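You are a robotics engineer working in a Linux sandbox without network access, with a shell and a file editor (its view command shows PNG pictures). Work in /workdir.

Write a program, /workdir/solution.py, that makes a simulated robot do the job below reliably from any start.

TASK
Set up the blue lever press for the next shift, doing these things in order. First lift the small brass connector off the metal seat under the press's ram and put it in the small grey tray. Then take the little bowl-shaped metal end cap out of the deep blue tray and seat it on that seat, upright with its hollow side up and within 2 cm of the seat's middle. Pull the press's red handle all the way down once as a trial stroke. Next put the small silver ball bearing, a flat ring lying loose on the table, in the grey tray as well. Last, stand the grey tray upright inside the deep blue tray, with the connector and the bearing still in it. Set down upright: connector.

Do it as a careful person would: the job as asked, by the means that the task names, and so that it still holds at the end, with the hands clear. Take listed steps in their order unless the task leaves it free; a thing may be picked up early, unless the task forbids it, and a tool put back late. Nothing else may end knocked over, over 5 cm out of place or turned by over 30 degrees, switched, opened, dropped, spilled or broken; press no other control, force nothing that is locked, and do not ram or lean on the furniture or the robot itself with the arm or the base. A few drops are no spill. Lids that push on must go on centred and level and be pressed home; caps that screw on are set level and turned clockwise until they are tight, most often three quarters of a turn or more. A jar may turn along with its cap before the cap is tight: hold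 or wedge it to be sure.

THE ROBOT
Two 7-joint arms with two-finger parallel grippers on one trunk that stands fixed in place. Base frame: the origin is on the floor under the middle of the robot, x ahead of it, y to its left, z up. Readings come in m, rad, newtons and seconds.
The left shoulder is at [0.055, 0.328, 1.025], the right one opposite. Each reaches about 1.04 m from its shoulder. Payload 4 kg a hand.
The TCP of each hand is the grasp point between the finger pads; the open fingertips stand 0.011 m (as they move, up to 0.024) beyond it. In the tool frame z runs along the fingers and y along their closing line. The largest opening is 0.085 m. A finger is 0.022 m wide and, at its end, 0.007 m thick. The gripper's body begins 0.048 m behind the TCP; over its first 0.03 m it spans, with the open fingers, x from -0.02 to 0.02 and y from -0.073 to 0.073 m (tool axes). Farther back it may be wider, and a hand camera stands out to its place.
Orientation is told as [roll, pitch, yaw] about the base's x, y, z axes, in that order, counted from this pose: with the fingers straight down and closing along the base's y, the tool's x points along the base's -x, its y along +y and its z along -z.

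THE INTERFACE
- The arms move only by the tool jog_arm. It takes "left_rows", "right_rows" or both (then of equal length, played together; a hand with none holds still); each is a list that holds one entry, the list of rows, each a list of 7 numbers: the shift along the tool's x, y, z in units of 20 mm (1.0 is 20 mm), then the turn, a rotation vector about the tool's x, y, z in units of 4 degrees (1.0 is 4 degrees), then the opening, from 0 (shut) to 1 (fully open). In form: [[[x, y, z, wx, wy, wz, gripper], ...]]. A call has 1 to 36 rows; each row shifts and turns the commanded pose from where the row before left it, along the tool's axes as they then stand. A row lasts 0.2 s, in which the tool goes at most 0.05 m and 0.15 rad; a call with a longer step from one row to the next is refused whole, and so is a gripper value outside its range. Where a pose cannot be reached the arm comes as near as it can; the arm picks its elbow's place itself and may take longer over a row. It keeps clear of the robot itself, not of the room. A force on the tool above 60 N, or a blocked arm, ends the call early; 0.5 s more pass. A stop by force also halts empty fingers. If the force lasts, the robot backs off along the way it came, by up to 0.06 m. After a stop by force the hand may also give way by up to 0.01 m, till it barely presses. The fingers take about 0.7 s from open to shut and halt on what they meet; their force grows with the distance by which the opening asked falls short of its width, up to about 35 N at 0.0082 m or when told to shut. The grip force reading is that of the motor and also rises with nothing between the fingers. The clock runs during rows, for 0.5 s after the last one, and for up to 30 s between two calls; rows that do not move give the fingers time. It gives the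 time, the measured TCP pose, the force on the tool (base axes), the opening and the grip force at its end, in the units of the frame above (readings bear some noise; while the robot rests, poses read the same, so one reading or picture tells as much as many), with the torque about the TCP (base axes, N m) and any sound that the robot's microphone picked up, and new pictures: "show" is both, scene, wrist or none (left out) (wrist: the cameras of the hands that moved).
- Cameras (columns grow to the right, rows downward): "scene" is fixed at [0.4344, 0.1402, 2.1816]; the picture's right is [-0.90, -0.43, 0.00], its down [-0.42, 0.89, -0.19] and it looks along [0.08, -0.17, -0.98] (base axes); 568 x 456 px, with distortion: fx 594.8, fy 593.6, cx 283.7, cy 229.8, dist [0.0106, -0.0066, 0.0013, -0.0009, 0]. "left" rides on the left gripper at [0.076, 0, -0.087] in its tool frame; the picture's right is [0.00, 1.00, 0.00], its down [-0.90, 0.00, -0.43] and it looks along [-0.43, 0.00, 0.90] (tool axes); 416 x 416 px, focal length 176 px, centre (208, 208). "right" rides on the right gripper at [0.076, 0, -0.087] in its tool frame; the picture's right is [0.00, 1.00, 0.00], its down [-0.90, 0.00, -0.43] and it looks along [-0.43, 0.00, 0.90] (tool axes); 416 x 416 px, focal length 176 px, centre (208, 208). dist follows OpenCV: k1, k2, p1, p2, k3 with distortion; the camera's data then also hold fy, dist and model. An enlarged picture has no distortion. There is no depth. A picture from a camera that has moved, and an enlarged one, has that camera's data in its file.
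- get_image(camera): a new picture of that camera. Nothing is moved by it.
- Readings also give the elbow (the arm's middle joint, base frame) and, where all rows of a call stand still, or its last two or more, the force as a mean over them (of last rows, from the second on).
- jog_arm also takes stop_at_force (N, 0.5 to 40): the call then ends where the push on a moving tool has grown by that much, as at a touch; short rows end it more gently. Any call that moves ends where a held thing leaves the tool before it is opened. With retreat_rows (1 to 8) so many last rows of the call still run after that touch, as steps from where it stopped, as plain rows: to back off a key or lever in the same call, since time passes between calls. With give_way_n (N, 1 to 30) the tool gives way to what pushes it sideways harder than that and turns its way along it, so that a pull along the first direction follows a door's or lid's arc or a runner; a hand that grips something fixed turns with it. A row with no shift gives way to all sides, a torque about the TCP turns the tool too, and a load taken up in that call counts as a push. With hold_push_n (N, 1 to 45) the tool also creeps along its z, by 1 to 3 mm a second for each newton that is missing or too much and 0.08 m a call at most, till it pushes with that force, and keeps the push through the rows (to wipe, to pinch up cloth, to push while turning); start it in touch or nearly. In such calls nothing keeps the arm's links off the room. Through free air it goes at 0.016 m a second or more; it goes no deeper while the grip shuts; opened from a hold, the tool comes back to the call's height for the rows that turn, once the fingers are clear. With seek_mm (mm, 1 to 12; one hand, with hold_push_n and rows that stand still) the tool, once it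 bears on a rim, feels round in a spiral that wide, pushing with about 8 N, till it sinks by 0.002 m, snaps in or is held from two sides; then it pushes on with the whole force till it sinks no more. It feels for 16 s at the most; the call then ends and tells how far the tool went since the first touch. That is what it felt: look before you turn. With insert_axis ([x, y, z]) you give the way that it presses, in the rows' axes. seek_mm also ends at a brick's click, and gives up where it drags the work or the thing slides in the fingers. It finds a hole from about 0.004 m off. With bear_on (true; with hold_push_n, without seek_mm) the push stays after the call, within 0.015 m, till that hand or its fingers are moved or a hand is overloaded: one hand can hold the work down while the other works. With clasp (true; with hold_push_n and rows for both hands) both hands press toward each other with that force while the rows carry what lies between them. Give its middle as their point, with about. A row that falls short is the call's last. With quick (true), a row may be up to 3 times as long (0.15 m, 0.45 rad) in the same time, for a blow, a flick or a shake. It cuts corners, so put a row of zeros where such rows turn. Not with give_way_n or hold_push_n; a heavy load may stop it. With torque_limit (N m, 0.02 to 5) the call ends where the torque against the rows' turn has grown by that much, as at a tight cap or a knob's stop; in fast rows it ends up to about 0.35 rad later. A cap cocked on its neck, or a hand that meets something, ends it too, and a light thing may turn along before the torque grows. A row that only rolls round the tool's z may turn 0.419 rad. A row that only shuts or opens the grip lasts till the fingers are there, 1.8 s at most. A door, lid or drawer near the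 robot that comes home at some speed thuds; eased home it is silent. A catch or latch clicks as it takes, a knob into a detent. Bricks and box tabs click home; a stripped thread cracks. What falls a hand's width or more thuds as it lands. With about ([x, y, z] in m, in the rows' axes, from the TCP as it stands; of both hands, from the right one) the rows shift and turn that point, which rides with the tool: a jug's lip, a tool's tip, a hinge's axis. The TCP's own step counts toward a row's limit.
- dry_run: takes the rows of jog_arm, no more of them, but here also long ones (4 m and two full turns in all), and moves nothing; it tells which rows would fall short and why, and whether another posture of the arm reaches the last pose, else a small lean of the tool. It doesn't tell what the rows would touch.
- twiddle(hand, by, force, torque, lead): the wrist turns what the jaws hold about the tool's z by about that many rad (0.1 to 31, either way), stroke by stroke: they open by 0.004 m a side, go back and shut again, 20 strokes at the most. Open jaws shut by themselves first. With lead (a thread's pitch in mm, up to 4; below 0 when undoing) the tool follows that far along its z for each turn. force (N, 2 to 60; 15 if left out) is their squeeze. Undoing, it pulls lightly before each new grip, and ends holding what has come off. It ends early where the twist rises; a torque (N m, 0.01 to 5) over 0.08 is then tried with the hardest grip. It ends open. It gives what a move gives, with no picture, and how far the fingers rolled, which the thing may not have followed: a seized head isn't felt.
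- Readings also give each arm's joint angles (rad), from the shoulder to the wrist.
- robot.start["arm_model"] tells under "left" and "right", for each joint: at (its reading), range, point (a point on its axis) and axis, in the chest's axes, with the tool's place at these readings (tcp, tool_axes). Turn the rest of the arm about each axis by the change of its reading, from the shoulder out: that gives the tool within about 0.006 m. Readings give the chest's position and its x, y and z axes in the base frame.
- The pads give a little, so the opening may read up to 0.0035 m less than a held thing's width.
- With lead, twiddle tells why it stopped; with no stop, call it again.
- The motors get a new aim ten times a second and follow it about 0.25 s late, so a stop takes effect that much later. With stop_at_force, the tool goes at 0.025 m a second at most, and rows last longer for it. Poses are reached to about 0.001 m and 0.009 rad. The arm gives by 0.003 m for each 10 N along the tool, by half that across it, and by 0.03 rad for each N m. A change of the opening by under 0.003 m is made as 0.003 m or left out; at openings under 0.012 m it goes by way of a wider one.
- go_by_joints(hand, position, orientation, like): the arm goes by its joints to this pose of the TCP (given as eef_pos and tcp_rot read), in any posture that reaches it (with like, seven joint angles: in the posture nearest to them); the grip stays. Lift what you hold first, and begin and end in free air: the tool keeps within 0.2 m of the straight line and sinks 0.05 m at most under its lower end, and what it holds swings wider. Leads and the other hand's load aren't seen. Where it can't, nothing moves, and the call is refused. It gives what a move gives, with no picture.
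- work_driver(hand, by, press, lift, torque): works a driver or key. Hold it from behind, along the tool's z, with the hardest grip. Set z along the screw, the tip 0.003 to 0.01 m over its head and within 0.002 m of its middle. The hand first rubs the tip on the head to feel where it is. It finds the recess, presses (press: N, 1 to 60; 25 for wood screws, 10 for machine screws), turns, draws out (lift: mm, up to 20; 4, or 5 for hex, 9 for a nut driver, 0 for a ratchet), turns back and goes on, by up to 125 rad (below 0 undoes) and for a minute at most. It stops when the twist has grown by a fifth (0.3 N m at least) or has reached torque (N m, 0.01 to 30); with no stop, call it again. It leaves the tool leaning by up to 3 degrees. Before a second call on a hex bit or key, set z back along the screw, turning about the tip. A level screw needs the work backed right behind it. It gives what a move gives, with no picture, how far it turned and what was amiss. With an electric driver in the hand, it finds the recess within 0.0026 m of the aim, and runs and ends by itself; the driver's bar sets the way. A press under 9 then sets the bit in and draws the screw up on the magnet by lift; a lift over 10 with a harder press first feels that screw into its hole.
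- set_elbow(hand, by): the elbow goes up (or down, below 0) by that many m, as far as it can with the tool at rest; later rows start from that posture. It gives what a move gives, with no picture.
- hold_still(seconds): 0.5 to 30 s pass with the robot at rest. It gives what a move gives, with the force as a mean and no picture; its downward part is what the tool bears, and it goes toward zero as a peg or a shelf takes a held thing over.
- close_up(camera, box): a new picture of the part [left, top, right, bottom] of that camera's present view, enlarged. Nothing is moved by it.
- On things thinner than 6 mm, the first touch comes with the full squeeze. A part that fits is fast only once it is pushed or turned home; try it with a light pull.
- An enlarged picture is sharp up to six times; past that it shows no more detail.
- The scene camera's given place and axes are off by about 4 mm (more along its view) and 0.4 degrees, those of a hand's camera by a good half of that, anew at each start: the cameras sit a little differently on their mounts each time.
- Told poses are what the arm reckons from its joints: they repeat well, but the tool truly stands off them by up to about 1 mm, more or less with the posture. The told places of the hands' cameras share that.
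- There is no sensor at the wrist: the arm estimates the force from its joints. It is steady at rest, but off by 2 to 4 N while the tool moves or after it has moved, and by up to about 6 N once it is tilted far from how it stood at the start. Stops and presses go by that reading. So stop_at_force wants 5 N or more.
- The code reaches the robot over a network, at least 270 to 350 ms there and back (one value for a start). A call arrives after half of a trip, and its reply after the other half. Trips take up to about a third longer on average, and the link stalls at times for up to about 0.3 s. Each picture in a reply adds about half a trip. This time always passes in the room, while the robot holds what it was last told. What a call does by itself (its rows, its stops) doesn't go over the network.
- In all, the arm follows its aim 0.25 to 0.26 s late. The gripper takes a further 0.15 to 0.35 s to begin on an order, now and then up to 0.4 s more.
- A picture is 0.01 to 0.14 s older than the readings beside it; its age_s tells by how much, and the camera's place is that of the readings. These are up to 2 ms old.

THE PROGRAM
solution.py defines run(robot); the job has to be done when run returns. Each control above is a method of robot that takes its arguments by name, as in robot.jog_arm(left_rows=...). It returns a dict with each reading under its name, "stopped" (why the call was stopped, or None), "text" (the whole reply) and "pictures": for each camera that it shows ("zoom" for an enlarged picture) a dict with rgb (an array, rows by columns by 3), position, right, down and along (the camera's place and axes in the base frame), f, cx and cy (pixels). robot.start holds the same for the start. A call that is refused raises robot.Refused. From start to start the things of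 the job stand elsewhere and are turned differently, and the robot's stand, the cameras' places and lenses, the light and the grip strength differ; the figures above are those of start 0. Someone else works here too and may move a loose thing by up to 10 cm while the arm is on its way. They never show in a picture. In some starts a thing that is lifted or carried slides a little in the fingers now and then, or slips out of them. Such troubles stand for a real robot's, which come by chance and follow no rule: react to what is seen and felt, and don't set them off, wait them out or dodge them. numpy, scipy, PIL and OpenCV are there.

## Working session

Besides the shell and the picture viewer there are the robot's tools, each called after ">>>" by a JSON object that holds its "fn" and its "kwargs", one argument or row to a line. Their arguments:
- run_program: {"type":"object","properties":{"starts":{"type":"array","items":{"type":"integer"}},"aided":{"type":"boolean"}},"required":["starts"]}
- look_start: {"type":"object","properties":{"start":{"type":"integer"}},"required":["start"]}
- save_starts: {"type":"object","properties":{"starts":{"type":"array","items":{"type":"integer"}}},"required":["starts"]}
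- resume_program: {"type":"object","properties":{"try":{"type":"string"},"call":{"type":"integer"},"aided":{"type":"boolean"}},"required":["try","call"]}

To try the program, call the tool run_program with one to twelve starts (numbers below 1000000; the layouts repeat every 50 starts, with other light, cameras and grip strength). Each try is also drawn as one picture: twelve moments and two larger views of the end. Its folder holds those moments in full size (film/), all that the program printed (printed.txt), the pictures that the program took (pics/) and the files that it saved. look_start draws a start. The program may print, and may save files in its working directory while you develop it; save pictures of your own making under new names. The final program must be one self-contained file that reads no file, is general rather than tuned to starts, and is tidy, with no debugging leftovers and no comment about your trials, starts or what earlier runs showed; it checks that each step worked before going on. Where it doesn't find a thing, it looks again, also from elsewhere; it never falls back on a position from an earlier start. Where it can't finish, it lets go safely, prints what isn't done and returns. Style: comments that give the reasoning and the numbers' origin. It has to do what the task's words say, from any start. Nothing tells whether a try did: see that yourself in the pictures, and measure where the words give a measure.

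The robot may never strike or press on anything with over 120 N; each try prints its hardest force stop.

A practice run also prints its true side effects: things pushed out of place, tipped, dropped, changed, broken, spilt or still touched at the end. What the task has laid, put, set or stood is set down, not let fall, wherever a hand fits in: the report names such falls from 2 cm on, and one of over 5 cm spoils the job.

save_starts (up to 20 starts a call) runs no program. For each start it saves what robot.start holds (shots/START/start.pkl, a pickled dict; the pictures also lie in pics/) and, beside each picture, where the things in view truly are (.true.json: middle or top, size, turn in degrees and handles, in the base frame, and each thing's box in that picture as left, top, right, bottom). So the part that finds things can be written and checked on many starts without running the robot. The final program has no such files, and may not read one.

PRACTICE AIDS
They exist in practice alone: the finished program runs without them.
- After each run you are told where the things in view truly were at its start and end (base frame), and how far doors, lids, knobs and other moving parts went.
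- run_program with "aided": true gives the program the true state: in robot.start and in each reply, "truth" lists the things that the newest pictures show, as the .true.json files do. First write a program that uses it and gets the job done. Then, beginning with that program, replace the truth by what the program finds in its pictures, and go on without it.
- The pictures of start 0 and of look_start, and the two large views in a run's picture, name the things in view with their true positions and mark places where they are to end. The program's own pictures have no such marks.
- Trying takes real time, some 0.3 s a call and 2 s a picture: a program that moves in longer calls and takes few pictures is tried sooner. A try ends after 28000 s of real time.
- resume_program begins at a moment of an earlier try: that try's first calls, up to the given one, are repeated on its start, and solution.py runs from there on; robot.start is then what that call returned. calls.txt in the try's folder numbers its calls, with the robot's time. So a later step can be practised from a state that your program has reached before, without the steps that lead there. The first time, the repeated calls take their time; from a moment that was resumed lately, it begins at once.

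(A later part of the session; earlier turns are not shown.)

```bash
cd /workdir/dev; cat p2_rig.py; cat x_debug.py; cat t_state.py; cat t_57.py; cat hook_stage.py.txt; cat hook_drag.py.txt; cat resume.txt
```

```text
# ---------------------------------------------------------------------------
# Moving the robot.
# ---------------------------------------------------------------------------
HANDS = ("left", "right")
TWIN = {"left": "right", "right": "left"}
JOINT_SLACK = 0.10    # rad kept from every limit, so that the arm follows the predicted path
SWING_ROOM = 0.035    # gap kept during free swings, whose path is known least well


class Rig:
    def __init__(self, robot):
        self.robot, self.state = robot, robot.start
        chest = pose(np.array(self.state["chest axes"]).T, self.state["chest position"])
        self.arms = {h: Arm(self.state["arm_model"][h], chest) for h in HANDS}
        self.asked = {h: MAX_OPENING for h in HANDS}
        self.aim = {h: self.tool(h) for h in HANDS}   # the commanded poses, from which rows count
        # Parked, an arm is swung aside at its first joint, off the table and out of the scene camera's way.
        self.parked = {h: np.maximum(self.joints(h) - 1.2 * np.eye(7)[0], self.arms[h].limits[:, 0] + 0.05)
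                       for h in HANDS}
        self.random = np.random.default_rng(0)

    def tool(self, hand):
        R = Rotation.from_euler("xyz", self.state[hand + "_tcp_rot"]).as_matrix() @ TOOL_DOWN
        return pose(R, self.state[hand + "_eef_pos"])

    def joints(self, hand):
        return np.array(self.state[hand + "_joint angles"])

    def opening(self, hand):
        return self.state[hand + "_opening"]

    def force(self, hand):
        return np.array(self.state[hand + "_contact_force"])

    def play(self, hand, poses, **options):
        """Runs through the poses, one a row.  Returns why it was stopped, or None."""
        for first in range(0, len(poses), 36):
            rows = []
            for T in poses[first:first + 36]:
                step = np.linalg.inv(self.aim[hand]) @ T
                rows.append([*map(float, step[:3, 3] / 0.02), *map(float, np.degrees(rotvec_of(step[:3, :3])) / 4),
                             self.asked[hand] / MAX_OPENING])
                self.aim[hand] = T
            self.state = self.robot.jog_arm(**{hand + "_rows": [rows]}, **options)
            why = self.state["stopped"] or ("out of reach" if "out of reach" in self.state["text"] else None)
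            if why:
                self.aim[hand] = self.tool(hand)
                return why
        return None

    def feel(self, hand, goal, force, step):
        """Creeps toward goal.  Returns whether something was touched on the way."""
        why = self.play(hand, between(self.aim[hand], goal, step), stop_at_force=force)
        if why and "as much as was asked" not in why:
            raise Setback(f"the {hand} hand was stopped: {why}")
        return bool(why)

    def blocked(self, hand, goal, force, step):
        """Whether the way to goal is barred.  A false touch, from the wandering reading, does not come twice."""
        return all(self.feel(hand, goal, force, step) and np.linalg.norm(self.tool(hand)[:3, 3] - goal[:3, 3]) > 0.002
                   for _ in range(2))

    def move(self, hand, *corners, step=0.02):
        """Goes through free air by these poses."""
        for _ in range(2):
            why = self.play(hand, through([self.aim[hand], *corners], step, 4 * step)[1:])
            if why:
                raise Setback(f"the {hand} hand was stopped: {why}")
            # Poses are reached to about 1 mm.  More than that means the aim on record has drifted.
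            if np.linalg.norm(self.tool(hand)[:3, 3] - corners[-1][:3, 3]) < 0.0025:
                return
            self.aim[hand], corners = self.tool(hand), corners[-1:]

    def grip(self, hand, width):
        self.asked[hand] = float(np.clip(width, 0.0, MAX_OPENING))
        self.play(hand, [self.aim[hand]])
        return self.opening(hand)

    def body(self, hand, q):
        """Centres of balls that cover an arm with its hand, and their radii."""
        arm = self.arms[hand]
        ends = np.array([[0, 0, -0.03, 0.08], [0.03, 0, -0.12, 0.08], [0, 0, -0.21, 0.05]])
        balls = arm.balls(q)
        return (np.concatenate([balls, apply(arm.forward(q)[0], ends[:, :3])], 1),
                np.concatenate([np.full(balls.shape[1], LINK_RADIUS), ends[:, 3]]))

    def as_guest(self, hand, q):
        """An arm at these joint angles, as an obstacle for the other one."""
        centres, radii = self.body(hand, q[None])
        return np.column_stack([centres[0], radii])

    def arm_room(self, hand, q, bench):
        """For rows of joint angles: the gap to the bench and to the rest of the robot, the other arm parked."""
        centres, radii = self.body(hand, q)
        links = centres[:, 2:-3]
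        gaps = [bench.distance(links).min(-1) - LINK_RADIUS,
                1.80 - centres[..., 2].max(-1),                                    # lamps, scene camera
                (rod_distance(centres, (-0.05, 0, 0), (-0.05, 0, 2.5), 0.035) - radii).min(-1)]   # mast
        for arm in self.arms.values():                                            # the arms' own posts
            gaps.append((rod_distance(centres[:, -5:], arm.shoulder - UP, arm.shoulder, 0.055) - radii[-5:]).min(-1))
        theirs, their_radii = self.body(TWIN[hand], self.parked[TWIN[hand]][None])
        apart = np.linalg.norm(centres[:, :, None] - theirs[0], axis=-1) - radii[:, None] - their_radii
        return np.min(gaps + [apart.min((1, 2))], 0)

    def swing_room(self, hand, q, bench):
        tool_room = bench.room(self.arms[hand].forward(q)[0], self.asked[hand])
        return np.minimum(tool_room, self.arm_room(hand, q, bench))

    def route(self, hand, goal, bench):
        """Joint angles to pass through on a clear way to goal, the shortest that is found."""
        arm, start = self.arms[hand], self.joints(hand)
        ends = self.swing_room(hand, np.array([start, goal]), bench)

        def clear(a, b):
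            q = np.linspace(a, b, int(np.abs(b - a).max() / 0.05) + 2)
            # Near the two ends the gap may be as small as it is there, but has to open up.
            need = np.minimum(SWING_ROOM, np.minimum(ends[0] + 0.05 * np.abs(q - start).max(1),
                                                     ends[1] + 0.05 * np.abs(q - goal).max(1)) - 0.004)
            return all(np.all(self.swing_room(hand, q[k], bench) >= need[k])
                       for k in (slice(None, None, 6), slice(None)))

        def raised(q, by):
            q = q[None]
            for T in between(arm.forward(q)[0][0], shifted(arm.forward(q)[0][0], by)):
                nearer, miss = arm.solve(q, T)
                if miss[0] > 2e-3 or arm.slack(nearer)[0] < 0.03:
                    break
                q = nearer
            return q[0]

        def drawn_in(q):
            return raised(q, 0.15 * UP + 0.10 * unit((arm.shoulder - arm.forward(q[None])[0][0, :3, 3]) * [1, 1, 0]))

        if clear(start, goal):
            return [goal]
        firsts = [[]] + [[q] for q in [drawn_in(start)] if clear(start, q)]
        lasts = [[]] + [[q] for q in [drawn_in(goal)] if clear(q, goal)]
        middles = (start + goal) / 2 + self.random.normal(size=(400, 7)) * np.linspace(0.2, 1.3, 400)[:, None]
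        middles = middles[arm.slack(middles) > JOINT_SLACK]
        middles = middles[self.swing_room(hand, middles, bench) > 2 * SWING_ROOM]
        for middle in [[]] + [[q] for q in middles]:
            for first, last in itertools.product(firsts, lasts):
                inner = [(first or [start])[0], *middle, (last or [goal])[0]]
                if all(clear(a, b) for a, b in zip(inner[:-1], inner[1:])):
                    return first + middle + last + [goal]
        raise Setback(f"no clear way for the {hand} arm")

    def swing(self, hand, corners):
        """Goes by these joint angles, in legs short enough for go_by_joints to take them as they are."""
        for corner in corners:
            way = np.linspace(self.joints(hand), corner, 61)[1:]
            # Near a straight wrist a longer leg may end in another posture than the one asked for.
            stride = np.where(np.abs(way[:, 5]) < 0.4, 0.2, 1.0)
            effort = np.cumsum(np.abs(way[1] - way[0]).max() / stride)
            for share in np.linspace(0, 1, int(effort[-1]) + 2)[1:]:
                self.swing_leg(hand, way[np.searchsorted(effort, share * effort[-1])])

    def swing_leg(self, hand, q):
        T = self.arms[hand].forward(q[None])[0][0]
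        angles = Rotation.from_matrix(T[:3, :3] @ TOOL_DOWN).as_euler("xyz")
        try:
            self.state = self.robot.go_by_joints(hand=hand, position=T[:3, 3].tolist(),
                                                 orientation=angles.tolist(), like=q.tolist())
        except self.robot.Refused as why:
            if np.abs(q - self.joints(hand)).max() < 0.15:
                raise Setback(f"the {hand} arm refused a swing: {why}")
            self.swing_leg(hand, (self.joints(hand) + q) / 2)
            return self.swing_leg(hand, q)
        self.aim[hand] = T
        if self.state["stopped"] or np.abs(self.joints(hand) - q).max() > 0.5:
            self.aim[hand] = self.tool(hand)
            raise Setback(f"the {hand} arm did not swing as planned: {self.state['stopped']}")

    def park(self, hand, bench):
        if np.abs(self.joints(hand) - self.parked[hand]).max() > 0.3:
            twin = self.as_guest(TWIN[hand], self.joints(TWIN[hand]))
            self.swing(hand, self.route(hand, self.parked[hand], bench.but(guest=twin)))

    def go(self, hand, goal, bench):
        """The other arm makes way first, unless it is meant to stay."""
        if bench.guest is None:
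            self.park(TWIN[hand], bench)
        self.swing(hand, self.route(hand, goal, bench))


# ======================= development hooks (not part of the final file) =======================
import pickle, time, traceback
np.set_printoptions(precision=4, suppress=True, linewidth=200)
import builtins
_F = open('dbg.txt', 'w')
def print(*a, **k):
    builtins.print(*a, file=_F, flush=True)
    if a and isinstance(a[0], str) and (a[0].startswith(('END', 'Not done', 'The press is', 'Traceback')) or 'looking again' in a[0]): builtins.print(a[0][:60] if 'looking again' in a[0] else a[0])
_D = dict(truth={}, n=0, t=0, cam='', t0=time.time())
_NAMES = {'hose connector': 'connector', 'end cap': 'cap', 'ball bearing': 'bearing', 'ball bearing tray': 'grey',
          'end cap tray': 'blue', 'lever press nest': 'seat', 'lever press handle': 'handle'}
class _Spy:
    def __init__(s, r): s.r = r; s.start = r.start; s.Refused = r.Refused; s.note(r.start)
    def note(s, out):
        _D['t'] = out.get('t', _D['t'])
        if out.get('pictures'):
            _D['truth'] = {_NAMES[t['name']]: t for t in out.get('truth') or [] if t['name'] in _NAMES}
    def __getattr__(s, k):
        def f(**kw):
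            out = getattr(s.r, k)(**kw); s.note(out); _D['n'] += 1
            if 'camera' in kw: _D['cam'] = kw['camera'] + ('z' if 'box' in kw else '')
            else:
                h = kw.get('hand') or ('left' if 'left_rows' in kw else 'right')
                extra = [l for l in out['text'].split('\n') if not l.startswith(('t:', 'left_', 'right_', 'chest')) and 'allow a turn' not in l and l.strip()]
                if extra or 'stop_at_force' in kw:
                    print('   #%d t%.0f %s %s' % (_D['n'], _D['t'], k, h), out[h + '_eef_pos'], 'F', out[h + '_contact_force'], 'op', out[h + '_opening'], ' '.join(extra)[:150])
            return out
        return f
_search = search
_LOG = []
def search(view, name, spots, turns, tries=4):
    T, sc, seen = _search(view, name, spots, turns, tries)
    t = _D['truth'].get('seat' if name == 'press' else name); e = ''
    if t and T is not None:
        p = np.array(t.get('centre', t.get('top')))
        e = 'err %5.1f %5.1f' % tuple((T[:2, 3] - p[:2]) * 1e3)
        if name in TRAY_HALF: e += ' yaw %.1f' % np.degrees(wrap(place_of(T)[2] - np.radians(t['yaw']), np.pi))
        if t.get('tilt'): e += ' TILT %s' % t['tilt']
        if not upright(T): e += ' (fallen model)'
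        if 'foot_top_z' in t: e += ' dz %.0f' % ((T[2, 3] - t['foot_top_z'][0]) * 1e3)
    if T is not None and (upright(T) or sc * (0.55 if name == 'cap' else 1) > 0.26): print('   #%d t%.0f see %-9s %-6s s%.2f v%.2f' % (_D['n'], _D['t'], name, _D['cam'], sc, seen), None if T is None else T[:3, 3], e)
    v = copy.copy(view); v.layers = {}; v.rgb = cv2.imencode('.png', np.uint8(view.rgb))[1]; v.open = cv2.imencode('.png', view.open)[1]
    if upright(turns[0]): _LOG.append(dict(n=_D['n'], cam=_D['cam'], name=name, view=v.__dict__, T=T, score=sc, seen=seen, truth=_D['truth'],
                     centre=spots.mean(0) if len(spots) else None, nspots=len(spots)))
    return T, sc, seen
def _wrap(cls, name):
    g = getattr(cls, name)
    def f(self, *a, **k):
        d = ''
        if a and isinstance(a[-1], Leg):
            L = a[-1]; R = L.grip.tool
            d = '%s w%.0f %s lean %.0f%s cost %.1f final %s' % (a[0], L.grip.bite.width * 1e3, L.hand, np.degrees(np.arccos(min(1, -R[2, 2]))), 'u' if R[2, 0] > 1e-3 else 'd', L.cost, L.final)
        elif a: d = str(a[0])
        print('#%d t%.0f [%.0fs] %s %s' % (_D['n'], _D['t'], time.time() - _D['t0'], name, d))
        return g(self, *a, **k)
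    setattr(cls, name, f)
for _n in ('slide', 'take', 'put', 'stroke', 'hunt', 'peek', 'withdraw', 'find'): _wrap(Job, _n)
_grip = Rig.grip
def _g(self, hand, width):
    o = _grip(self, hand, width)
    if width == 0: print('   #%d shut: %.4f' % (_D['n'], o), self.force(hand))
    return o
Rig.grip = _g
_sl = Rig.swing_leg
def _s(self, hand, q):
    q0 = self.joints(hand)
    try: _sl(self, hand, q)
    finally:
        if np.abs(self.joints(hand) - q).max() > 0.35: print('   #%d SWING' % _D['n'], hand, 'from', q0.round(2), 'ask', q.round(2), 'got', self.joints(hand).round(2))
Rig.swing_leg = _s
_einit = Eyes.__init__
def _e(self, rig): _einit(self, rig); print('mount', self.mount)
Eyes.__init__ = _e
_ih = Job.in_hand
def _i(self):
    g = _ih(self); name, hand, grip = self.held; T = self.rig.tool(hand) @ np.linalg.inv(g); t = _D['truth'].get(name)
    print('   in hand: slid', (np.linalg.inv(self.rig.tool(hand) @ np.linalg.inv(grip.tool)) @ T)[:3, 3] * 1e3,
          t and 'err %s tilt %s' % ((T[:3, 3] - [*t['centre'][:2], t['foot_top_z'][0]]) * 1e3, t['tilt']))
    return g
Job.in_hand = _i
import os
_adv = Job.advance
def _a(self):
    st = {k: v for k, v in vars(self).items() if k not in ('rig', 'eyes', 'bench', 'held')}
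    st['_bench'] = self.bench and dict(vars(self.bench)); st['_held'] = self.held and (self.held[0], self.held[1], (self.held[2].tool, tuple(self.held[2].bite), self.held[2].cost))
    st['_rig'] = dict(asked=self.rig.asked, aim=self.rig.aim); st['_eyes'] = dict(mount=self.eyes.mount, scene_shift=self.eyes.scene_shift)
    pickle.dump(st, open('state_%03d.pkl' % _D['n'], 'wb'))
    return _adv(self)
Job.advance = _a
_jinit = Job.__init__
def _j(self, robot):
    if 'arm_model' in robot.start and robot.start['t'] < 1:
        pickle.dump({k: v for k, v in robot.start.items() if k != 'truth'}, open('first.pkl', 'wb'))
        _jinit(self, robot)
        if os.path.exists('/workdir/dev/hook0.py'): exec(open('/workdir/dev/hook0.py').read(), globals(), {'job': self})
        return
    def _far(line):
        calls = open('/workdir/runs/%s/calls.txt' % line[0]).read()
        aim = pickle.load(open('/workdir/runs/%s/state_%03d.pkl' % (line[0], int(line[1])), 'rb'))['_rig']['aim']
        return sum(np.linalg.norm(aim[h][:3, 3] - robot.start[h + '_eef_pos']) for h in HANDS) + 1e-3 * abs(float(line[2]) - robot.start['t'])
    run_dir, n = min((l.split() for l in open('/workdir/dev/resume.txt') if l.strip()), key=_far)[:2]
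    print('resumed', run_dir, n)
    now = robot.start; robot.start = pickle.load(open('/workdir/runs/%s/first.pkl' % run_dir, 'rb'))
    pickle.dump(robot.start, open('first.pkl', 'wb'))
    st = pickle.load(open('/workdir/runs/%s/state_%03d.pkl' % (run_dir, int(n)), 'rb')); _D['n'] = int(n)
    self.rig = Rig(robot); self.eyes = Eyes.__new__(Eyes); self.eyes.rig = self.rig
    self.eyes.first = {c: View(p) for c, p in robot.start['pictures'].items()}; self.eyes.first_tool = {h: self.rig.tool(h) for h in HANDS}
    vars(self.eyes).update(st.pop('_eyes')); vars(self.rig).update(st.pop('_rig'))
    self.rig.state = robot.hold_still(seconds=0.5)
    self.slides = Counter(); self.bench = Bench(None); vars(self.bench).update(st.pop('_bench')); h = st.pop('_held')
    self.held = h and (h[0], h[1], Grip(h[2][0], Bite(*h[2][1]), h[2][2])); vars(self).update(st); self.tray_shifted = False
    if os.path.exists('/workdir/dev/hook.py'): exec(open('/workdir/dev/hook.py').read(), globals(), {'job': self})
Job.__init__ = _j
_run = run
def run(robot):
    try: _run(_Spy(robot))
    except Exception: print(traceback.format_exc())
    finally: pickle.dump(_LOG, open('log.pkl', 'wb'))
    print('END #%d t%.0f [%.0fs]' % (_D['n'], _D['t'], time.time() - _D['t0']))
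from t_plan import *
import glob
def state(run,n):
    first=pickle.load(open(f'/workdir/runs/{run}/first.pkl','rb')); st=pickle.load(open(f'/workdir/runs/{run}/state_{n:03d}.pkl','rb'))
    rig=Rig(Fake(first))
    for h in HANDS: rig.state[h+'_joint angles']=rig.parked[h]
    B=Bench(None); vars(B).update(st['_bench']); return rig,B
from t_state import *
ns=sorted(int(f[-7:-4]) for f in glob.glob('/workdir/runs/033_start57/state_*.pkl'))
rig,B=state('033_start57',ns[-1]); name='bearing'
print({n:apply(np.linalg.inv(B.press),T[:3,3]) for n,T in B.things.items()})
clear=B.without(name); src=alike(name,B.things[name])
for g in level_grips(name):
    c=end_costs(rig,clear,name,src,g,g.bite.wide,None)
    tools=src@g.tool
    lean=np.degrees(np.arccos(-g.tool[2,2]))
    if lean<25 or g.tool[2,0]<0: continue
    print('lean %.0f'%lean,'u' if g.tool[2,0]>1e-3 else 'd',{h:[(10*i,round(float(x),1)) for i,x in enumerate(v) if np.isfinite(x)] for h,v in c.items()})
    k=[0,35,34,33,32,31]
    print('    stretch',rig.arms['left'].stretch(tools)[k],'room',clear.room(tools[k],g.bite.wide))
    print('    out',[way_out(clear,tools[i],g.bite.wide,None,SWING_ROOM+0.01,0.10) is not None for i in k])
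def _exp(job):
    rig = job.rig
    job.survey(); job.find('cap'); job.find('bearing'); job.doubted.clear()
    def where(n, tray):
        t = _D['truth'].get(n); return t and (apply(np.linalg.inv(job.bench.things[tray]), t['centre']), t['tilt'])
    def drag_to(name, target, leads):
        B = job.bench; clear = B.without(name); T = B.things[name]
        top = np.array([*apply(T, 0.005 * UP)[:2], apply(T, thing_cloud(name))[:, 2].max()])
        full = (target - top) * [1, 1, 0]
        for share in (1, 0.9, 0.8, 0.7, 0.6):
            shift = full * share
            goals = (pose(B.press[:3, :3], top + shift + np.outer(leads, unit(full)))[:, None] @ SPINS).reshape(-1, 4, 4)
            leg = plan_short_leg(rig, clear, name, level_grips('fingertip'), goals, 0.0, shift)
            if leg: print('STAGE drag', name, share); job.slide(name, leg); job.find(name); job.doubted.discard(name); return
        print('STAGE no drag', name)
    try:
        B = job.bench; G = B.things['grey']
        leg = plan_transfer(rig, B, 'connector'); hand = leg.hand
        job.take('connector', leg); rig.move(hand, *leg.carry[1:-2], step=0.015)
        tool = rig.aim[hand]; y = tool[:3, 1]
        R = min((turn(s * np.radians(68) * y) @ tool[:3, :3] for s in (1, -1)), key=lambda R: R[2, 2])
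        new = pose(R); Tn = new @ np.linalg.inv(leg.grip.tool)
        low = min(apply(Tn, thing_cloud('connector'))[:, 2].min(), apply(new, hand_cloud(0.011)[0])[:, 2].min())
        new = shifted(new, apply(G, [0, 0, TRAY_FLOOR + 0.003]) - [*middle_of('connector', Tn)[:2], low])
        rig.move(hand, shifted(tool, 0.05 * UP), shifted(new, 0.10 * UP), new, step=0.012)
        rig.grip(hand, 0.045); job.held = None; rig.move(hand, shifted(new, 0.12 * UP))
        job.record('connector', G @ pose(p=TRAY_FLOOR * UP)); job.see(hand, 'connector', 0.04)
        print('STAGE', where('connector', 'grey'))
        G = job.bench.things['grey']; T = job.bench.things['connector']
        sx = -np.sign(T[:3, 2] @ G[:3, 0]); sy = -np.sign(T[:3, 2] @ G[:3, 1])
        drag_to('connector', apply(G, [sx * 0.061, sy * 0.037, 0]), np.array([0.0, -0.002]))
        print('STAGE', where('connector', 'grey'))
    except Exception as e:
        print('STAGE failed', traceback.format_exc()); job.withdraw()
    try:
        G = job.bench.things['blue']
        drag_to('cap', apply(G, [0.088, -0.053, 0]), np.array([-0.014, -0.018]))
        print('STAGE', where('cap', 'blue'))
    except Exception as e:
        print('STAGE failed', traceback.format_exc()); job.withdraw()
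_exp(job)
Job.done = (lambda d: lambda self, step: True if step in ('stroke', 'bearing', 'grey') else d(self, step))(Job.done)
HOME_ = None
def _exp(job):
    rig = job.rig
    def where():
        t = _D['truth'].get('bearing'); return t and (t['centre'], t['tilt'])
    for leans, depth, lead, wayl in (((10, 20), 0.0015, 0.0, (-0.5, 0.86, 0)), ((10, 20), 0.004, 0.0, (-0.5, 0.86, 0)), ((55, 60), 0.004, 0.0, (-0.5, 0.86, 0))):
        try:
            job.find('bearing'); B = job.bench; clear = B.without('bearing'); T = B.things['bearing']
            way = B.press[:3, :3] @ unit(wayl)
            grips = [g for g in level_grips('fingertip') if leans[0] - 1 < np.degrees(np.arccos(min(1, -g.tool[2, 2]))) < leans[1] + 1]
            top = T[:3, 3] + 0.007 * UP; leads = np.array([0.0, 0.002, 0.004])
            goals = (pose(B.press[:3, :3], top + np.outer(leads, -B.press[:3, 0]) + 0.012 * way)[:, None] @ SPINS).reshape(-1, 4, 4)
            leg = plan_short_leg(rig, clear, 'bearing', grips, goals, np.repeat(300 * leads, len(SPINS)), 0.012 * way)
            if leg is None: print('EXP no leg', leans); continue
            hand = leg.hand
            print('EXP', leans, depth, hand, 'lean', np.degrees(np.arccos(-leg.grip.tool[2, 2])), 'tip at', apply(np.linalg.inv(T) @ leg.approach[-1], [[-0.011, 0, 0.0242], [0.011, 0, 0.0242]]), where())
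            tool = job.reach_for('bearing', leg, 'bearing')
            rig.state = rig.robot.hold_still(seconds=0.5); print('  free', rig.force(hand), rig.tool(hand)[:3, 3])
            rig.feel(hand, shifted(tool, -0.012 * UP), 6, 0.001)
            rig.move(hand, shifted(rig.aim[hand], -depth * UP))
            rig.state = rig.robot.hold_still(seconds=0.5); print('  pressed', rig.force(hand), rig.tool(hand)[:3, 3])
            for k in range(3):
                rig.play(hand, between(rig.aim[hand], shifted(rig.aim[hand], 0.004 * way), 0.001), show='wrist')
                print('  drag', rig.force(hand), rig.tool(hand)[:3, 3], where())
            job.let_go('bearing', leg, T)
            print('  after', where())
        except Setback as e:
            print('EXP setback', e); job.withdraw()
_exp(job)
job.work = lambda: None
022_start17 240 566
022_start29 118 267
022_start16 125 273
```

```bash
cd /workdir/dev; cat p3_vision.py; cat summ.sh; cat ed.py
```

```text
# ---------------------------------------------------------------------------
# Seeing.  Every thing has a known shape, so it is found by sliding its edges
# over a picture until the contrast across them is greatest.
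# ---------------------------------------------------------------------------
def ramp(x, zero, one):
    return np.clip((x - zero) / (one - zero), 0.0, 1.0)


def colour_layer(rgb, name):
    """How much each pixel looks like a material; ratios are used, since the light varies."""
    if name == "rgb":
        return np.log(rgb + 25.0)
    r, g, b = rgb[..., 0], rgb[..., 1], rgb[..., 2]
    top = rgb.max(-1) + 15.0
    if name in ("blue", "press"):
        # Green lies 0.2 to 0.35 of the way from red to blue on the tray, 0.5 to 0.65 on the press.
        light = ramp((g - r) / np.maximum(b - r, 10.0), 0.36, 0.50)
        blue = ramp((b - r) / top, 0.15, 0.45) * ramp((b - g) / top, 0.03, 0.16)
        return blue * (light if name == "press" else 1 - light)
    if name == "grey":
        return ramp((rgb.max(-1) - rgb.min(-1)) / top, 0.50, 0.05)
    if name == "red":
        return np.clip((r - np.maximum(g, b)) / top, -0.15, 0.3) / 0.3
    if name == "brass":
        # Its sides mirror the green mat and look olive, but it never has much blue.
        return ramp((np.minimum(r, g + 5) - b) / top, -0.05, 0.22)
    return -top / 150   # "dark"


class View:
    def __init__(self, picture, shift=0.0):
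        self.rgb = np.asarray(picture["rgb"], np.float32)
        self.origin = np.array(picture["position"]) + shift
        self.axes = Rotation.from_matrix([picture[k] for k in ("right", "down", "along")]).as_matrix()
        self.focal = np.array([picture["f"], picture.get("fy", picture["f"])])
        self.centre = np.array([picture["cx"], picture["cy"]]) - 0.5   # to array indices
        self.dist = picture.get("dist")
        self.open = np.ones(self.rgb.shape[:2], np.uint8)   # 0 where something stands in the way
        self.layers = {}

    def pixels(self, points):
        p = (points - self.origin) @ self.axes.T
        xy = p[..., :2] / np.maximum(p[..., 2:], 0.01)
        if self.dist is not None:
            k1, k2, p1, p2, k3 = self.dist
            r2 = np.minimum((xy ** 2).sum(-1, keepdims=True), 2.0)
            xy = xy * (1 + r2 * (k1 + r2 * (k2 + r2 * k3)) + 2 * xy @ [[p2], [p1]]) + r2 * [p2, p1]
        return np.clip(xy * self.focal + self.centre, -1e4, 1e4)

    def scale(self, point):
        """Pixels a metre at this point."""
        return self.focal[0] / max((point - self.origin) @ self.axes[2], 0.01)

    def rays(self, pixels):
        xy = (np.asarray(pixels) - self.centre) / self.focal
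        return unit(np.concatenate([xy, np.ones_like(xy[..., :1])], -1)) @ self.axes

    def on_level(self, pixel, z):
        ray = self.rays(pixel)
        return self.origin + ray * (z - self.origin[2]) / ray[2]

    def down_to(self, z, bench):
        """This view without the pixels whose rays meet something before they come down to height z."""
        rows, columns = self.open.shape
        rays = self.rays(grid(np.arange(1.5, rows, 4), np.arange(1.5, columns, 4))[:, ::-1])
        end = (z - self.origin[2]) / np.minimum(rays[:, 2], -0.02)
        gone = np.zeros(len(rays))
        for _ in range(40):   # each ray may safely go on as far as the nearest solid is away
            on = gone < end
            gone[on] += np.maximum(bench.distance(self.origin + gone[on, None] * rays[on], z - 0.005), 0) * 1.2
        free = np.uint8(gone >= end).reshape(len(np.arange(1.5, rows, 4)), -1)
        view = copy.copy(self)
        view.open = self.open & cv2.resize(free, (columns, rows), interpolation=cv2.INTER_NEAREST)
        return view

    def shows(self, points, margin=0.0):
        """Which points are in plain view, together with this much round them."""
        size = 2 * int(margin * self.scale(points.mean(0))) + 1
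        inner = cv2.erode(self.open, np.ones((size, size), np.uint8), borderValue=0)
        return self.read(inner, points[:, None])[:, 0] > 0

    def hide(self, points, margin=0.0):
        """Masks out the convex body that has these corners."""
        points = points[(points - self.origin) @ self.axes[2] > 0.01]
        if len(points) >= 3:
            hull = cv2.convexHull(np.int32(self.pixels(points)))
            cv2.fillConvexPoly(self.open, hull, 0)
            cv2.polylines(self.open, [hull], True, 0, int(min(200, 2 * margin * self.scale(points.mean(0)))) + 1)

    def layer(self, name, blur):
        blur = round(2 * np.log2(max(blur, 0.5)))
        if (name, blur) not in self.layers:
            if name not in self.layers:
                self.layers[name] = colour_layer(cv2.GaussianBlur(self.rgb, (0, 0), 0.6), name)
            self.layers[name, blur] = cv2.GaussianBlur(self.layers[name], (0, 0), 2 ** (blur / 2))
        return self.layers[name, blur]

    def read(self, image, points):
        """An image's values at rows of points; zero outside the picture."""
        at = np.float32(self.pixels(points))
        return np.concatenate([cv2.remap(image, part, None, cv2.INTER_LINEAR)
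                               for part in np.array_split(at, len(at) // 30000 + 1)])

    def contrast(self, edges, poses, width):
        """At each pose: the mean contrast across the edges (about 0 to 1), and the share in view.

        edges is a list of (layer, full contrast, points, outward directions) in the thing's axes.
        A material has to lie inside its edge; an "rgb" edge counts whichever side is brighter.
        """
        total, seen, count = 0.0, 0.0, 0
        blur = 0.6 * width * self.scale(apply(poses[0], edges[0][2].mean(0)))
        for name, full, at, out in edges:
            def change(way):
                ends = [apply(poses, at + side * width * way) for side in (-1, 1)]
                return self.read(self.layer(name, blur), ends[0]) - self.read(self.layer(name, blur), ends[1]), ends

            step, (inner, outer) = change(out)
            if name == "rgb":   # an edge that crosses the expected one does not count
                lengthwise = change(unit(np.cross(out, at - apply(np.linalg.inv(poses[0]), self.origin))))[0]
                step = np.maximum(np.abs(step).mean(-1) - 2 * np.abs(lengthwise).mean(-1), 0)
            visible = self.read(self.open, inner) & self.read(self.open, outer)
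            total = total + (visible * step / (np.abs(step) + full)).sum(-1)
            seen, count = seen + visible.sum(-1), count + len(at)
        # A few edges that happen to be in view must not make a good score by themselves.
        return total / np.maximum(seen, 0.45 * count), seen / count


def line_edge(corners, spacing):
    """Points on a level outline that runs anticlockwise, and the directions out of it."""
    line = polyline(corners, spacing)
    return (line[1:] + line[:-1]) / 2, unit(np.cross(np.diff(line, axis=0), UP))


def ring_edge(radius, z, n=32):
    return circle(radius, z, n), circle(1.0, 0.0, n)


def unhidden(view, T, outlines, profile, spacing):
    """Those points on a turned part's outlines that the part itself does not hide, and the directions across them.

    profile is the part's half section, as (radius, height) corners.
    """
    eye = apply(np.linalg.inv(T), view.origin)
    at, out = map(np.concatenate, zip(*(line_edge([*line, line[0]], spacing) for line in outlines)))
    sight = unit(eye - at)
    ray = at[:, None] + np.arange(0.0015, 0.04, 0.001)[:, None] * sight[:, None]
    r, z = np.hypot(ray[..., :1], ray[..., 1:2]), ray[..., 2:]
    (r0, z0), (r1, z1) = np.transpose(profile), np.roll(profile, 1, 0).T
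    crossings = ((z0 > z) != (z1 > z)) & (r < r0 + (z - z0) * (r1 - r0) / (z1 - z0 + 1e-12))
    bare = ~np.any(crossings.sum(-1) % 2, 1)
    return at[bare], unit(np.cross(np.cross(UP, out), sight))[bare]


def silhouette(view, T, bodies, spacing):
    """The outline of a union of convex bodies at pose T, as this view sees it."""
    eye = apply(np.linalg.inv(T), view.origin)
    facing = unit(np.concatenate(bodies).mean(0) - eye)
    across = np.linalg.svd(facing[None])[2][1:]

    def flat(points):
        return np.float32(1000 * (points - eye) @ across.T / ((points - eye) @ facing)[:, None])

    hulls = [body[cv2.convexHull(flat(body), returnPoints=False)[:, 0]] for body in bodies]
    at, out = [], []
    for hull in hulls:
        line = polyline([*hull, hull[0]], spacing)
        middle = (line[1:] + line[:-1]) / 2
        normal = unit(np.cross(np.diff(line, axis=0), middle - eye))
        normal *= np.sign(((middle - hull.mean(0)) * normal).sum(-1, keepdims=True))
        bare = np.array([all(cv2.pointPolygonTest(flat(other), p.tolist(), False) < 0
                             for other in hulls if other is not hull)
                         for p in flat(middle + 0.3 * spacing * normal)])
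        at.append(middle[bare])
        out.append(normal[bare])
    return np.concatenate(at), np.concatenate(out)


PRESS_BODIES = [box_corners((-PLATE_HALF[0], -PLATE_HALF[1], TABLE_Z), (*PLATE_HALF, PLATE_Z)),
                box_corners(BEAM_LOW, BEAM_HIGH),
                box_corners((0.030, -0.025, BEAM_HIGH[2]), (0.070, 0.025, 1.185))]
CAP_PROFILE = [(0.024, 0.004), (0.024, 0.0063), (0.0198, 0.0078), (0.0181, 0.016), (0.0131, 0.016), (0.0108, 0.0136),
               (0.0108, 0.009), (0.0, 0.009), (0.0, 0.004)]
UPTURNED_PROFILE = [(0.024, 0.004), (0.024, 0.0063), (0.0181, 0.016)]
HEXAGON, BARB_TIP = circle(0.012, 0.0105, 6), circle(0.004, 0.036, 12)
CONNECTOR_BODIES = [np.concatenate([HEXAGON, HEXAGON * [1, 1, 0]]),
                    np.concatenate([circle(0.0057, 0.0105, 12), circle(0.0057, 0.031, 12), BARB_TIP])]
BARB_PROFILE = [(0.0057, 0.0), (0.0057, 0.031), (0.004, 0.036), (0.0, 0.036), (0.0, 0.0)]
HANDLE_BODY = apply(pose(turn([0, -LEVER_REST, 0]), PIVOT),
                    np.concatenate([circle(HANDLE_RADIUS, z, 12) for z in (HANDLE_FROM, HANDLE_TO)]))


def tray_body(name):
    return box_corners((*-TRAY_HALF[name], 0.003), (*TRAY_HALF[name], TRAY_HEIGHT[name]))


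def edges_of(name, view, T):
    """The edges by which a thing at about the pose T is known."""
    if name == "press":
        return [("press", 0.3, *silhouette(view, T, PRESS_BODIES, 0.015)),
                ("red", 0.3, *silhouette(view, T, [HANDLE_BODY], 0.015))]
    if name == "seat":
        # The rim's top mirrors the ceiling and is grey; its sides mirror the blue plate.
        outer, inner = (line_edge(rectangle([h, h], SEAT_Z + SEAT_RIM), 0.004) for h in (SEAT_HALF, POCKET_HALF))
        return [("grey", 0.3, *outer), ("rgb", 0.2, *outer), ("rgb", 0.2, *inner)]
    if name in TRAY_HALF:
        half, top = TRAY_HALF[name], TRAY_HEIGHT[name]
        return [(name, 0.15, *silhouette(view, T, [tray_body(name)], half[1] / 7)),
                ("rgb", 0.15, *line_edge(rectangle(half, top), half[1] / 4)),
                ("rgb", 0.15, *line_edge(rectangle(half - TRAY_RIM, top), half[1] / 4))]
    if name == "cap" and not upright(T):   # a plain disc
        outline = silhouette(view, T, [np.concatenate([circle(r, z, 32) for r, z in UPTURNED_PROFILE])], 0.005)
        return [("grey", 0.3, *outline), ("rgb", 0.15, *outline)]
    if name == "cap":
        return [("rgb", 0.15, *unhidden(view, T, [circle(r, z, 24) for r, z in CAP_PROFILE[:6]], CAP_PROFILE, 1.0))]
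    if name == "bearing":
        seal, bore = ring_edge(0.0088, 0.007, 16), ring_edge(0.0056, 0.007, 16)
        return [("red", 0.2, *seal), ("red", 0.2, bore[0], -bore[1]), ("rgb", 0.3, *ring_edge(0.011, 0.007, 16))]
    outline = silhouette(view, T, CONNECTOR_BODIES, 0.003)
    if not upright(T):
        return [("brass", 0.3, *outline), ("rgb", 0.15, *outline)]
    # The connector's sides mirror the mat; only what faces up is sure to look like brass.
    tops = unhidden(view, T, [HEXAGON, BARB_TIP], BARB_PROFILE, 0.003)
    return [("brass", 0.3, *tops), ("rgb", 0.15, *tops), ("rgb", 0.15, *outline)]


# For each thing: the width of the first, coarse search step, and the arm on which a turn acts (0: round).
SEARCH = {"press": (0.012, 0.15), "seat": (0.002, 0.0), "blue": (0.008, 0.13),
          "grey": (0.006, 0.085), "cap": (0.002, 0.0), "bearing": (0.0015, 0.0), "connector": (0.002, 0.012)}


def nudged(T, steps):
    """T shifted on the level and turned about its own foot by rows of (dx, dy, dyaw)."""
    return pose(turn(steps[:, 2:3] * UP) @ T[:3, :3], T[:3, 3] + steps * [1, 1, 0])


def polish(view, name, T, width):
    """Climbs from T to the best fit with ever finer steps; gives the pose, its score and share in view."""
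    arm = SEARCH[name][1]
    near = np.arange(-2, 3) / 2
    # A round part's rings lie close together, so the search reaches past the next one.
    steps = grid(near, near, near / arm) if arm else grid(*[np.arange(-12, 13) / 2] * 2, [0.0])
    finest = max(1.2 / view.scale(T[:3, 3]), SEARCH[name][0] / 5)
    width = max(width, finest)
    while True:
        edges = edges_of(name, view, T)
        for stride in (width, width / 2) if width > finest else (width, width / 2, width / 4):
            poses = nudged(T, steps * stride)
            score, seen = view.contrast(edges, poses, width)
            T = poses[score.argmax()]
        if width <= finest:
            return T, score.max(), seen[score.argmax()]
        width = max(width / 2, finest)


def search(view, name, spots, turns, tries=4):
    """The best fit of a thing, starting from any of these spots in any of these turns."""
    if not len(spots):
        return None, 0.0, 0.0
    width = max(SEARCH[name][0], 1.0 / view.scale(spots.mean(0)))
    poses, scores = [], []
    for R in turns:
        edges = edges_of(name, view, shifted(R, spots.mean(0)))
        poses.append(shifted(R, spots))
        scores += [view.contrast(edges, part, width)[0] for part in np.array_split(poses[-1], len(spots) // 5000 + 1)]
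    poses, scores, fits = np.concatenate(poses), np.concatenate(scores), []
    while len(fits) < tries and scores.max() > -1:
        T = poses[scores.argmax()]
        fits.append(polish(view, name, T, width))
        # The next try starts from a different hill.
        scores[(np.linalg.norm(poses[:, :3, 3] - T[:3, 3], axis=1) < 2.5 * width)
               & (np.abs(poses[:, :3, 0] @ T[:3, 0]) > 0.95)] = -1
    return max(fits, key=lambda fit: fit[1])


def disc(centre, radius, step):
    line = np.arange(-int(radius / step), int(radius / step) + 1) * step
    offsets = grid(line, line, [0.0])
    return centre + offsets[np.linalg.norm(offsets, axis=1) <= radius]


def yawed(degrees):
    return standing(np.radians(degrees)[:, None] * UP)


def find_press(view):
    """The press is the largest light blue patch; it faces the robot to within a right angle."""
    count, labels, stats, centres = cv2.connectedComponentsWithStats(np.uint8(view.layer("press", 3) > 0.4))
    fits = [(None, 0.0, 0.0)]
    for i in 1 + np.argsort(-stats[1:, cv2.CC_STAT_AREA])[:2]:
        guess = view.on_level(centres[i], (PLATE_Z + BEAM_HIGH[2]) / 2) * [1, 1, 0]
        turns = yawed(np.degrees(np.arctan2(guess[1], guess[0])) + np.arange(-90, 91, 6))
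        fits.append(search(view, "press", disc(guess, 0.15, 0.015), turns))
    return max(fits, key=lambda fit: fit[1])


def find_thing(view, name, spots):
    """Searches only those spots where the thing's colour shows; a part may be upright or fallen."""
    layer, size, least = {"blue": ("blue", 0.04, 0.3), "grey": ("grey", 0.025, 0.4), "cap": ("grey", 0.010, 0.3),
                          "bearing": ("red", 0.004, -0.35), "connector": ("brass", 0.004, 0.2)}[name]
    if len(spots):
        points = spots + (0.010 if name == "connector" else height_of(name) / 2) * UP
        colour = view.read(view.layer(layer, size * view.scale(points.mean(0))), points[:, None])[:, 0]
        # A tray may be known by its rim while its middle is hidden.
        spots = spots[(colour > least) | (name in TRAY_HALF) & ~view.shows(points, size)]
    turns = np.arange(0, 180, 6) if name in TRAY_HALF else np.arange(0, 60, 15) if name == "connector" else np.zeros(1)
    best = search(view, name, spots, yawed(turns))
    if name in FALLEN:
        T, score, seen = search(view, name, spots, yawed(np.arange(0, 360, 360 if name == "cap" else 15)) @ FALLEN[name])
        # A fallen part is known by its outline alone, which an upright one may share: it has to fit much better.
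        best = max(best, (T, score * (0.55 if name == "cap" else 0.8), seen), key=lambda fit: fit[1])
    return best


def mount_error(view, tool):
    """Where a hand's camera truly sits against its told place (tool axes), from the open fingertips."""
    y, z, at, out = 0.0430, 0.0105, [], []
    lines = [([[PAD_HALF, y, z], [-PAD_HALF, y, z], [-PAD_HALF, y, z - 0.030]], [0, -1, 0]),
             ([[PAD_HALF, y + 0.006, z], [PAD_HALF, y, z]], [0.8, 0, 0.6])]
    for (corners, outward), side in itertools.product(lines, ([1, 1, 1], [1, -1, 1])):
        at.append(polyline(corners, 0.0012)[1:-1] * side)
        out.append(np.tile(np.multiply(outward, side), (len(at[-1]), 1)))
    edges = [("dark", 0.4, np.concatenate(at), np.concatenate(out))]
    best, near = np.zeros(3), np.arange(-4, 5)
    for width, stride in ((0.003, 0.0015), (0.0015, 0.0007), (0.0007, 0.0003), (0.0007, 0.0001)):
        steps = best + grid(near, near, near) * stride
        best = steps[view.contrast(edges, tool @ pose(p=steps), width)[0].argmax()]
    return -best


class Eyes:
    """Takes pictures, corrected for how the cameras sit and masked where the robot is in the way."""

    def __init__(self, rig):
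        self.rig = rig
        self.first = {camera: View(picture) for camera, picture in rig.state["pictures"].items()}
        self.first_tool = {hand: rig.tool(hand) for hand in HANDS}
        self.mount = {hand: np.zeros(3) for hand in HANDS}
        self.scene_shift = np.zeros(3)
        for hand in HANDS:
            tips = View(self.picture(hand, rig.tool(hand)[:3, 3], 0.06))
            self.mount[hand] = mount_error(tips, rig.tool(hand))

    def picture(self, camera, centre=None, radius=0.0):
        """The camera's whole view, or an enlargement that takes in a ball round centre."""
        if centre is not None:
            lens = self.first[camera]
            if camera in HANDS:
                centre = apply(self.first_tool[camera] @ np.linalg.inv(self.rig.tool(camera)), centre)
            size = np.array(lens.open.shape[::-1])
            half = size * max(radius * lens.scale(centre) / size.min(), 1 / 12)   # sharp up to six times
            if half[0] < 0.45 * size[0]:
                middle = np.clip(lens.pixels(centre), half, size - half)
                box = np.round([*(middle - half), *(middle + half)]).astype(int).tolist()
                return self.rig.robot.close_up(camera=camera, box=box)["pictures"]["zoom"]
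        return self.rig.robot.get_image(camera=camera)["pictures"][camera]

    def view(self, camera, centre=None, radius=0.0):
        rig, picture = self.rig, self.picture(camera, centre, radius)
        if camera == "scene":
            view = View(picture, self.scene_shift)
            for hand in HANDS:
                centres, radii = rig.body(hand, rig.joints(hand)[None])
                for ball, r in zip(centres[0], radii):
                    cv2.circle(view.open, np.int32(view.pixels(ball)).tolist(), int(r * view.scale(ball)), 0, -1)
            return view
        tool = rig.tool(camera)
        view = View(picture, tool[:3, :3] @ self.mount[camera])
        view.hide(apply(tool, box_corners(*PALM)))
        for outline, half in finger_outlines(rig.opening(camera)):
            sides = finger_points(outline, half, 1.0)
            for finger in (sides[:2], sides[2:]):
                view.hide(apply(tool, np.concatenate(finger)), 0.001)
        return view
#!/bin/bash
for d in /workdir/runs/$1*; do echo "== $(basename $d)"; grep -E "looking again|Traceback|^#.*(take|stroke|slide)|^Not done" $d/dbg.txt | sed -E 's/^#[0-9]+ t[0-9]+ \[[0-9]+s\] //; s/the (left|right) hand was stopped.*left the tool.*/SLIP/; s/; looking again//; s/take //; s/lean //; s/ cost [0-9.]+//; s/ final True//; s/ final False/*/; s/left/L/; s/right/R/' | tr '\n' ';' | cut -c1-${2:-600}; echo; done
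def sub(f,a,b,n=1):
    s=open(f).read(); assert s.count(a)>=1,(f,a); 
    if n==1: assert s.count(a)==1,(f,a,s.count(a))
    open(f,'w').write(s.replace(a,b))
def between(f,a,b,new):
    s=open(f).read(); i=s.index(a); j=s.index(b,i) if b else len(s); open(f,'w').write(s[:i]+new+s[j:])
```

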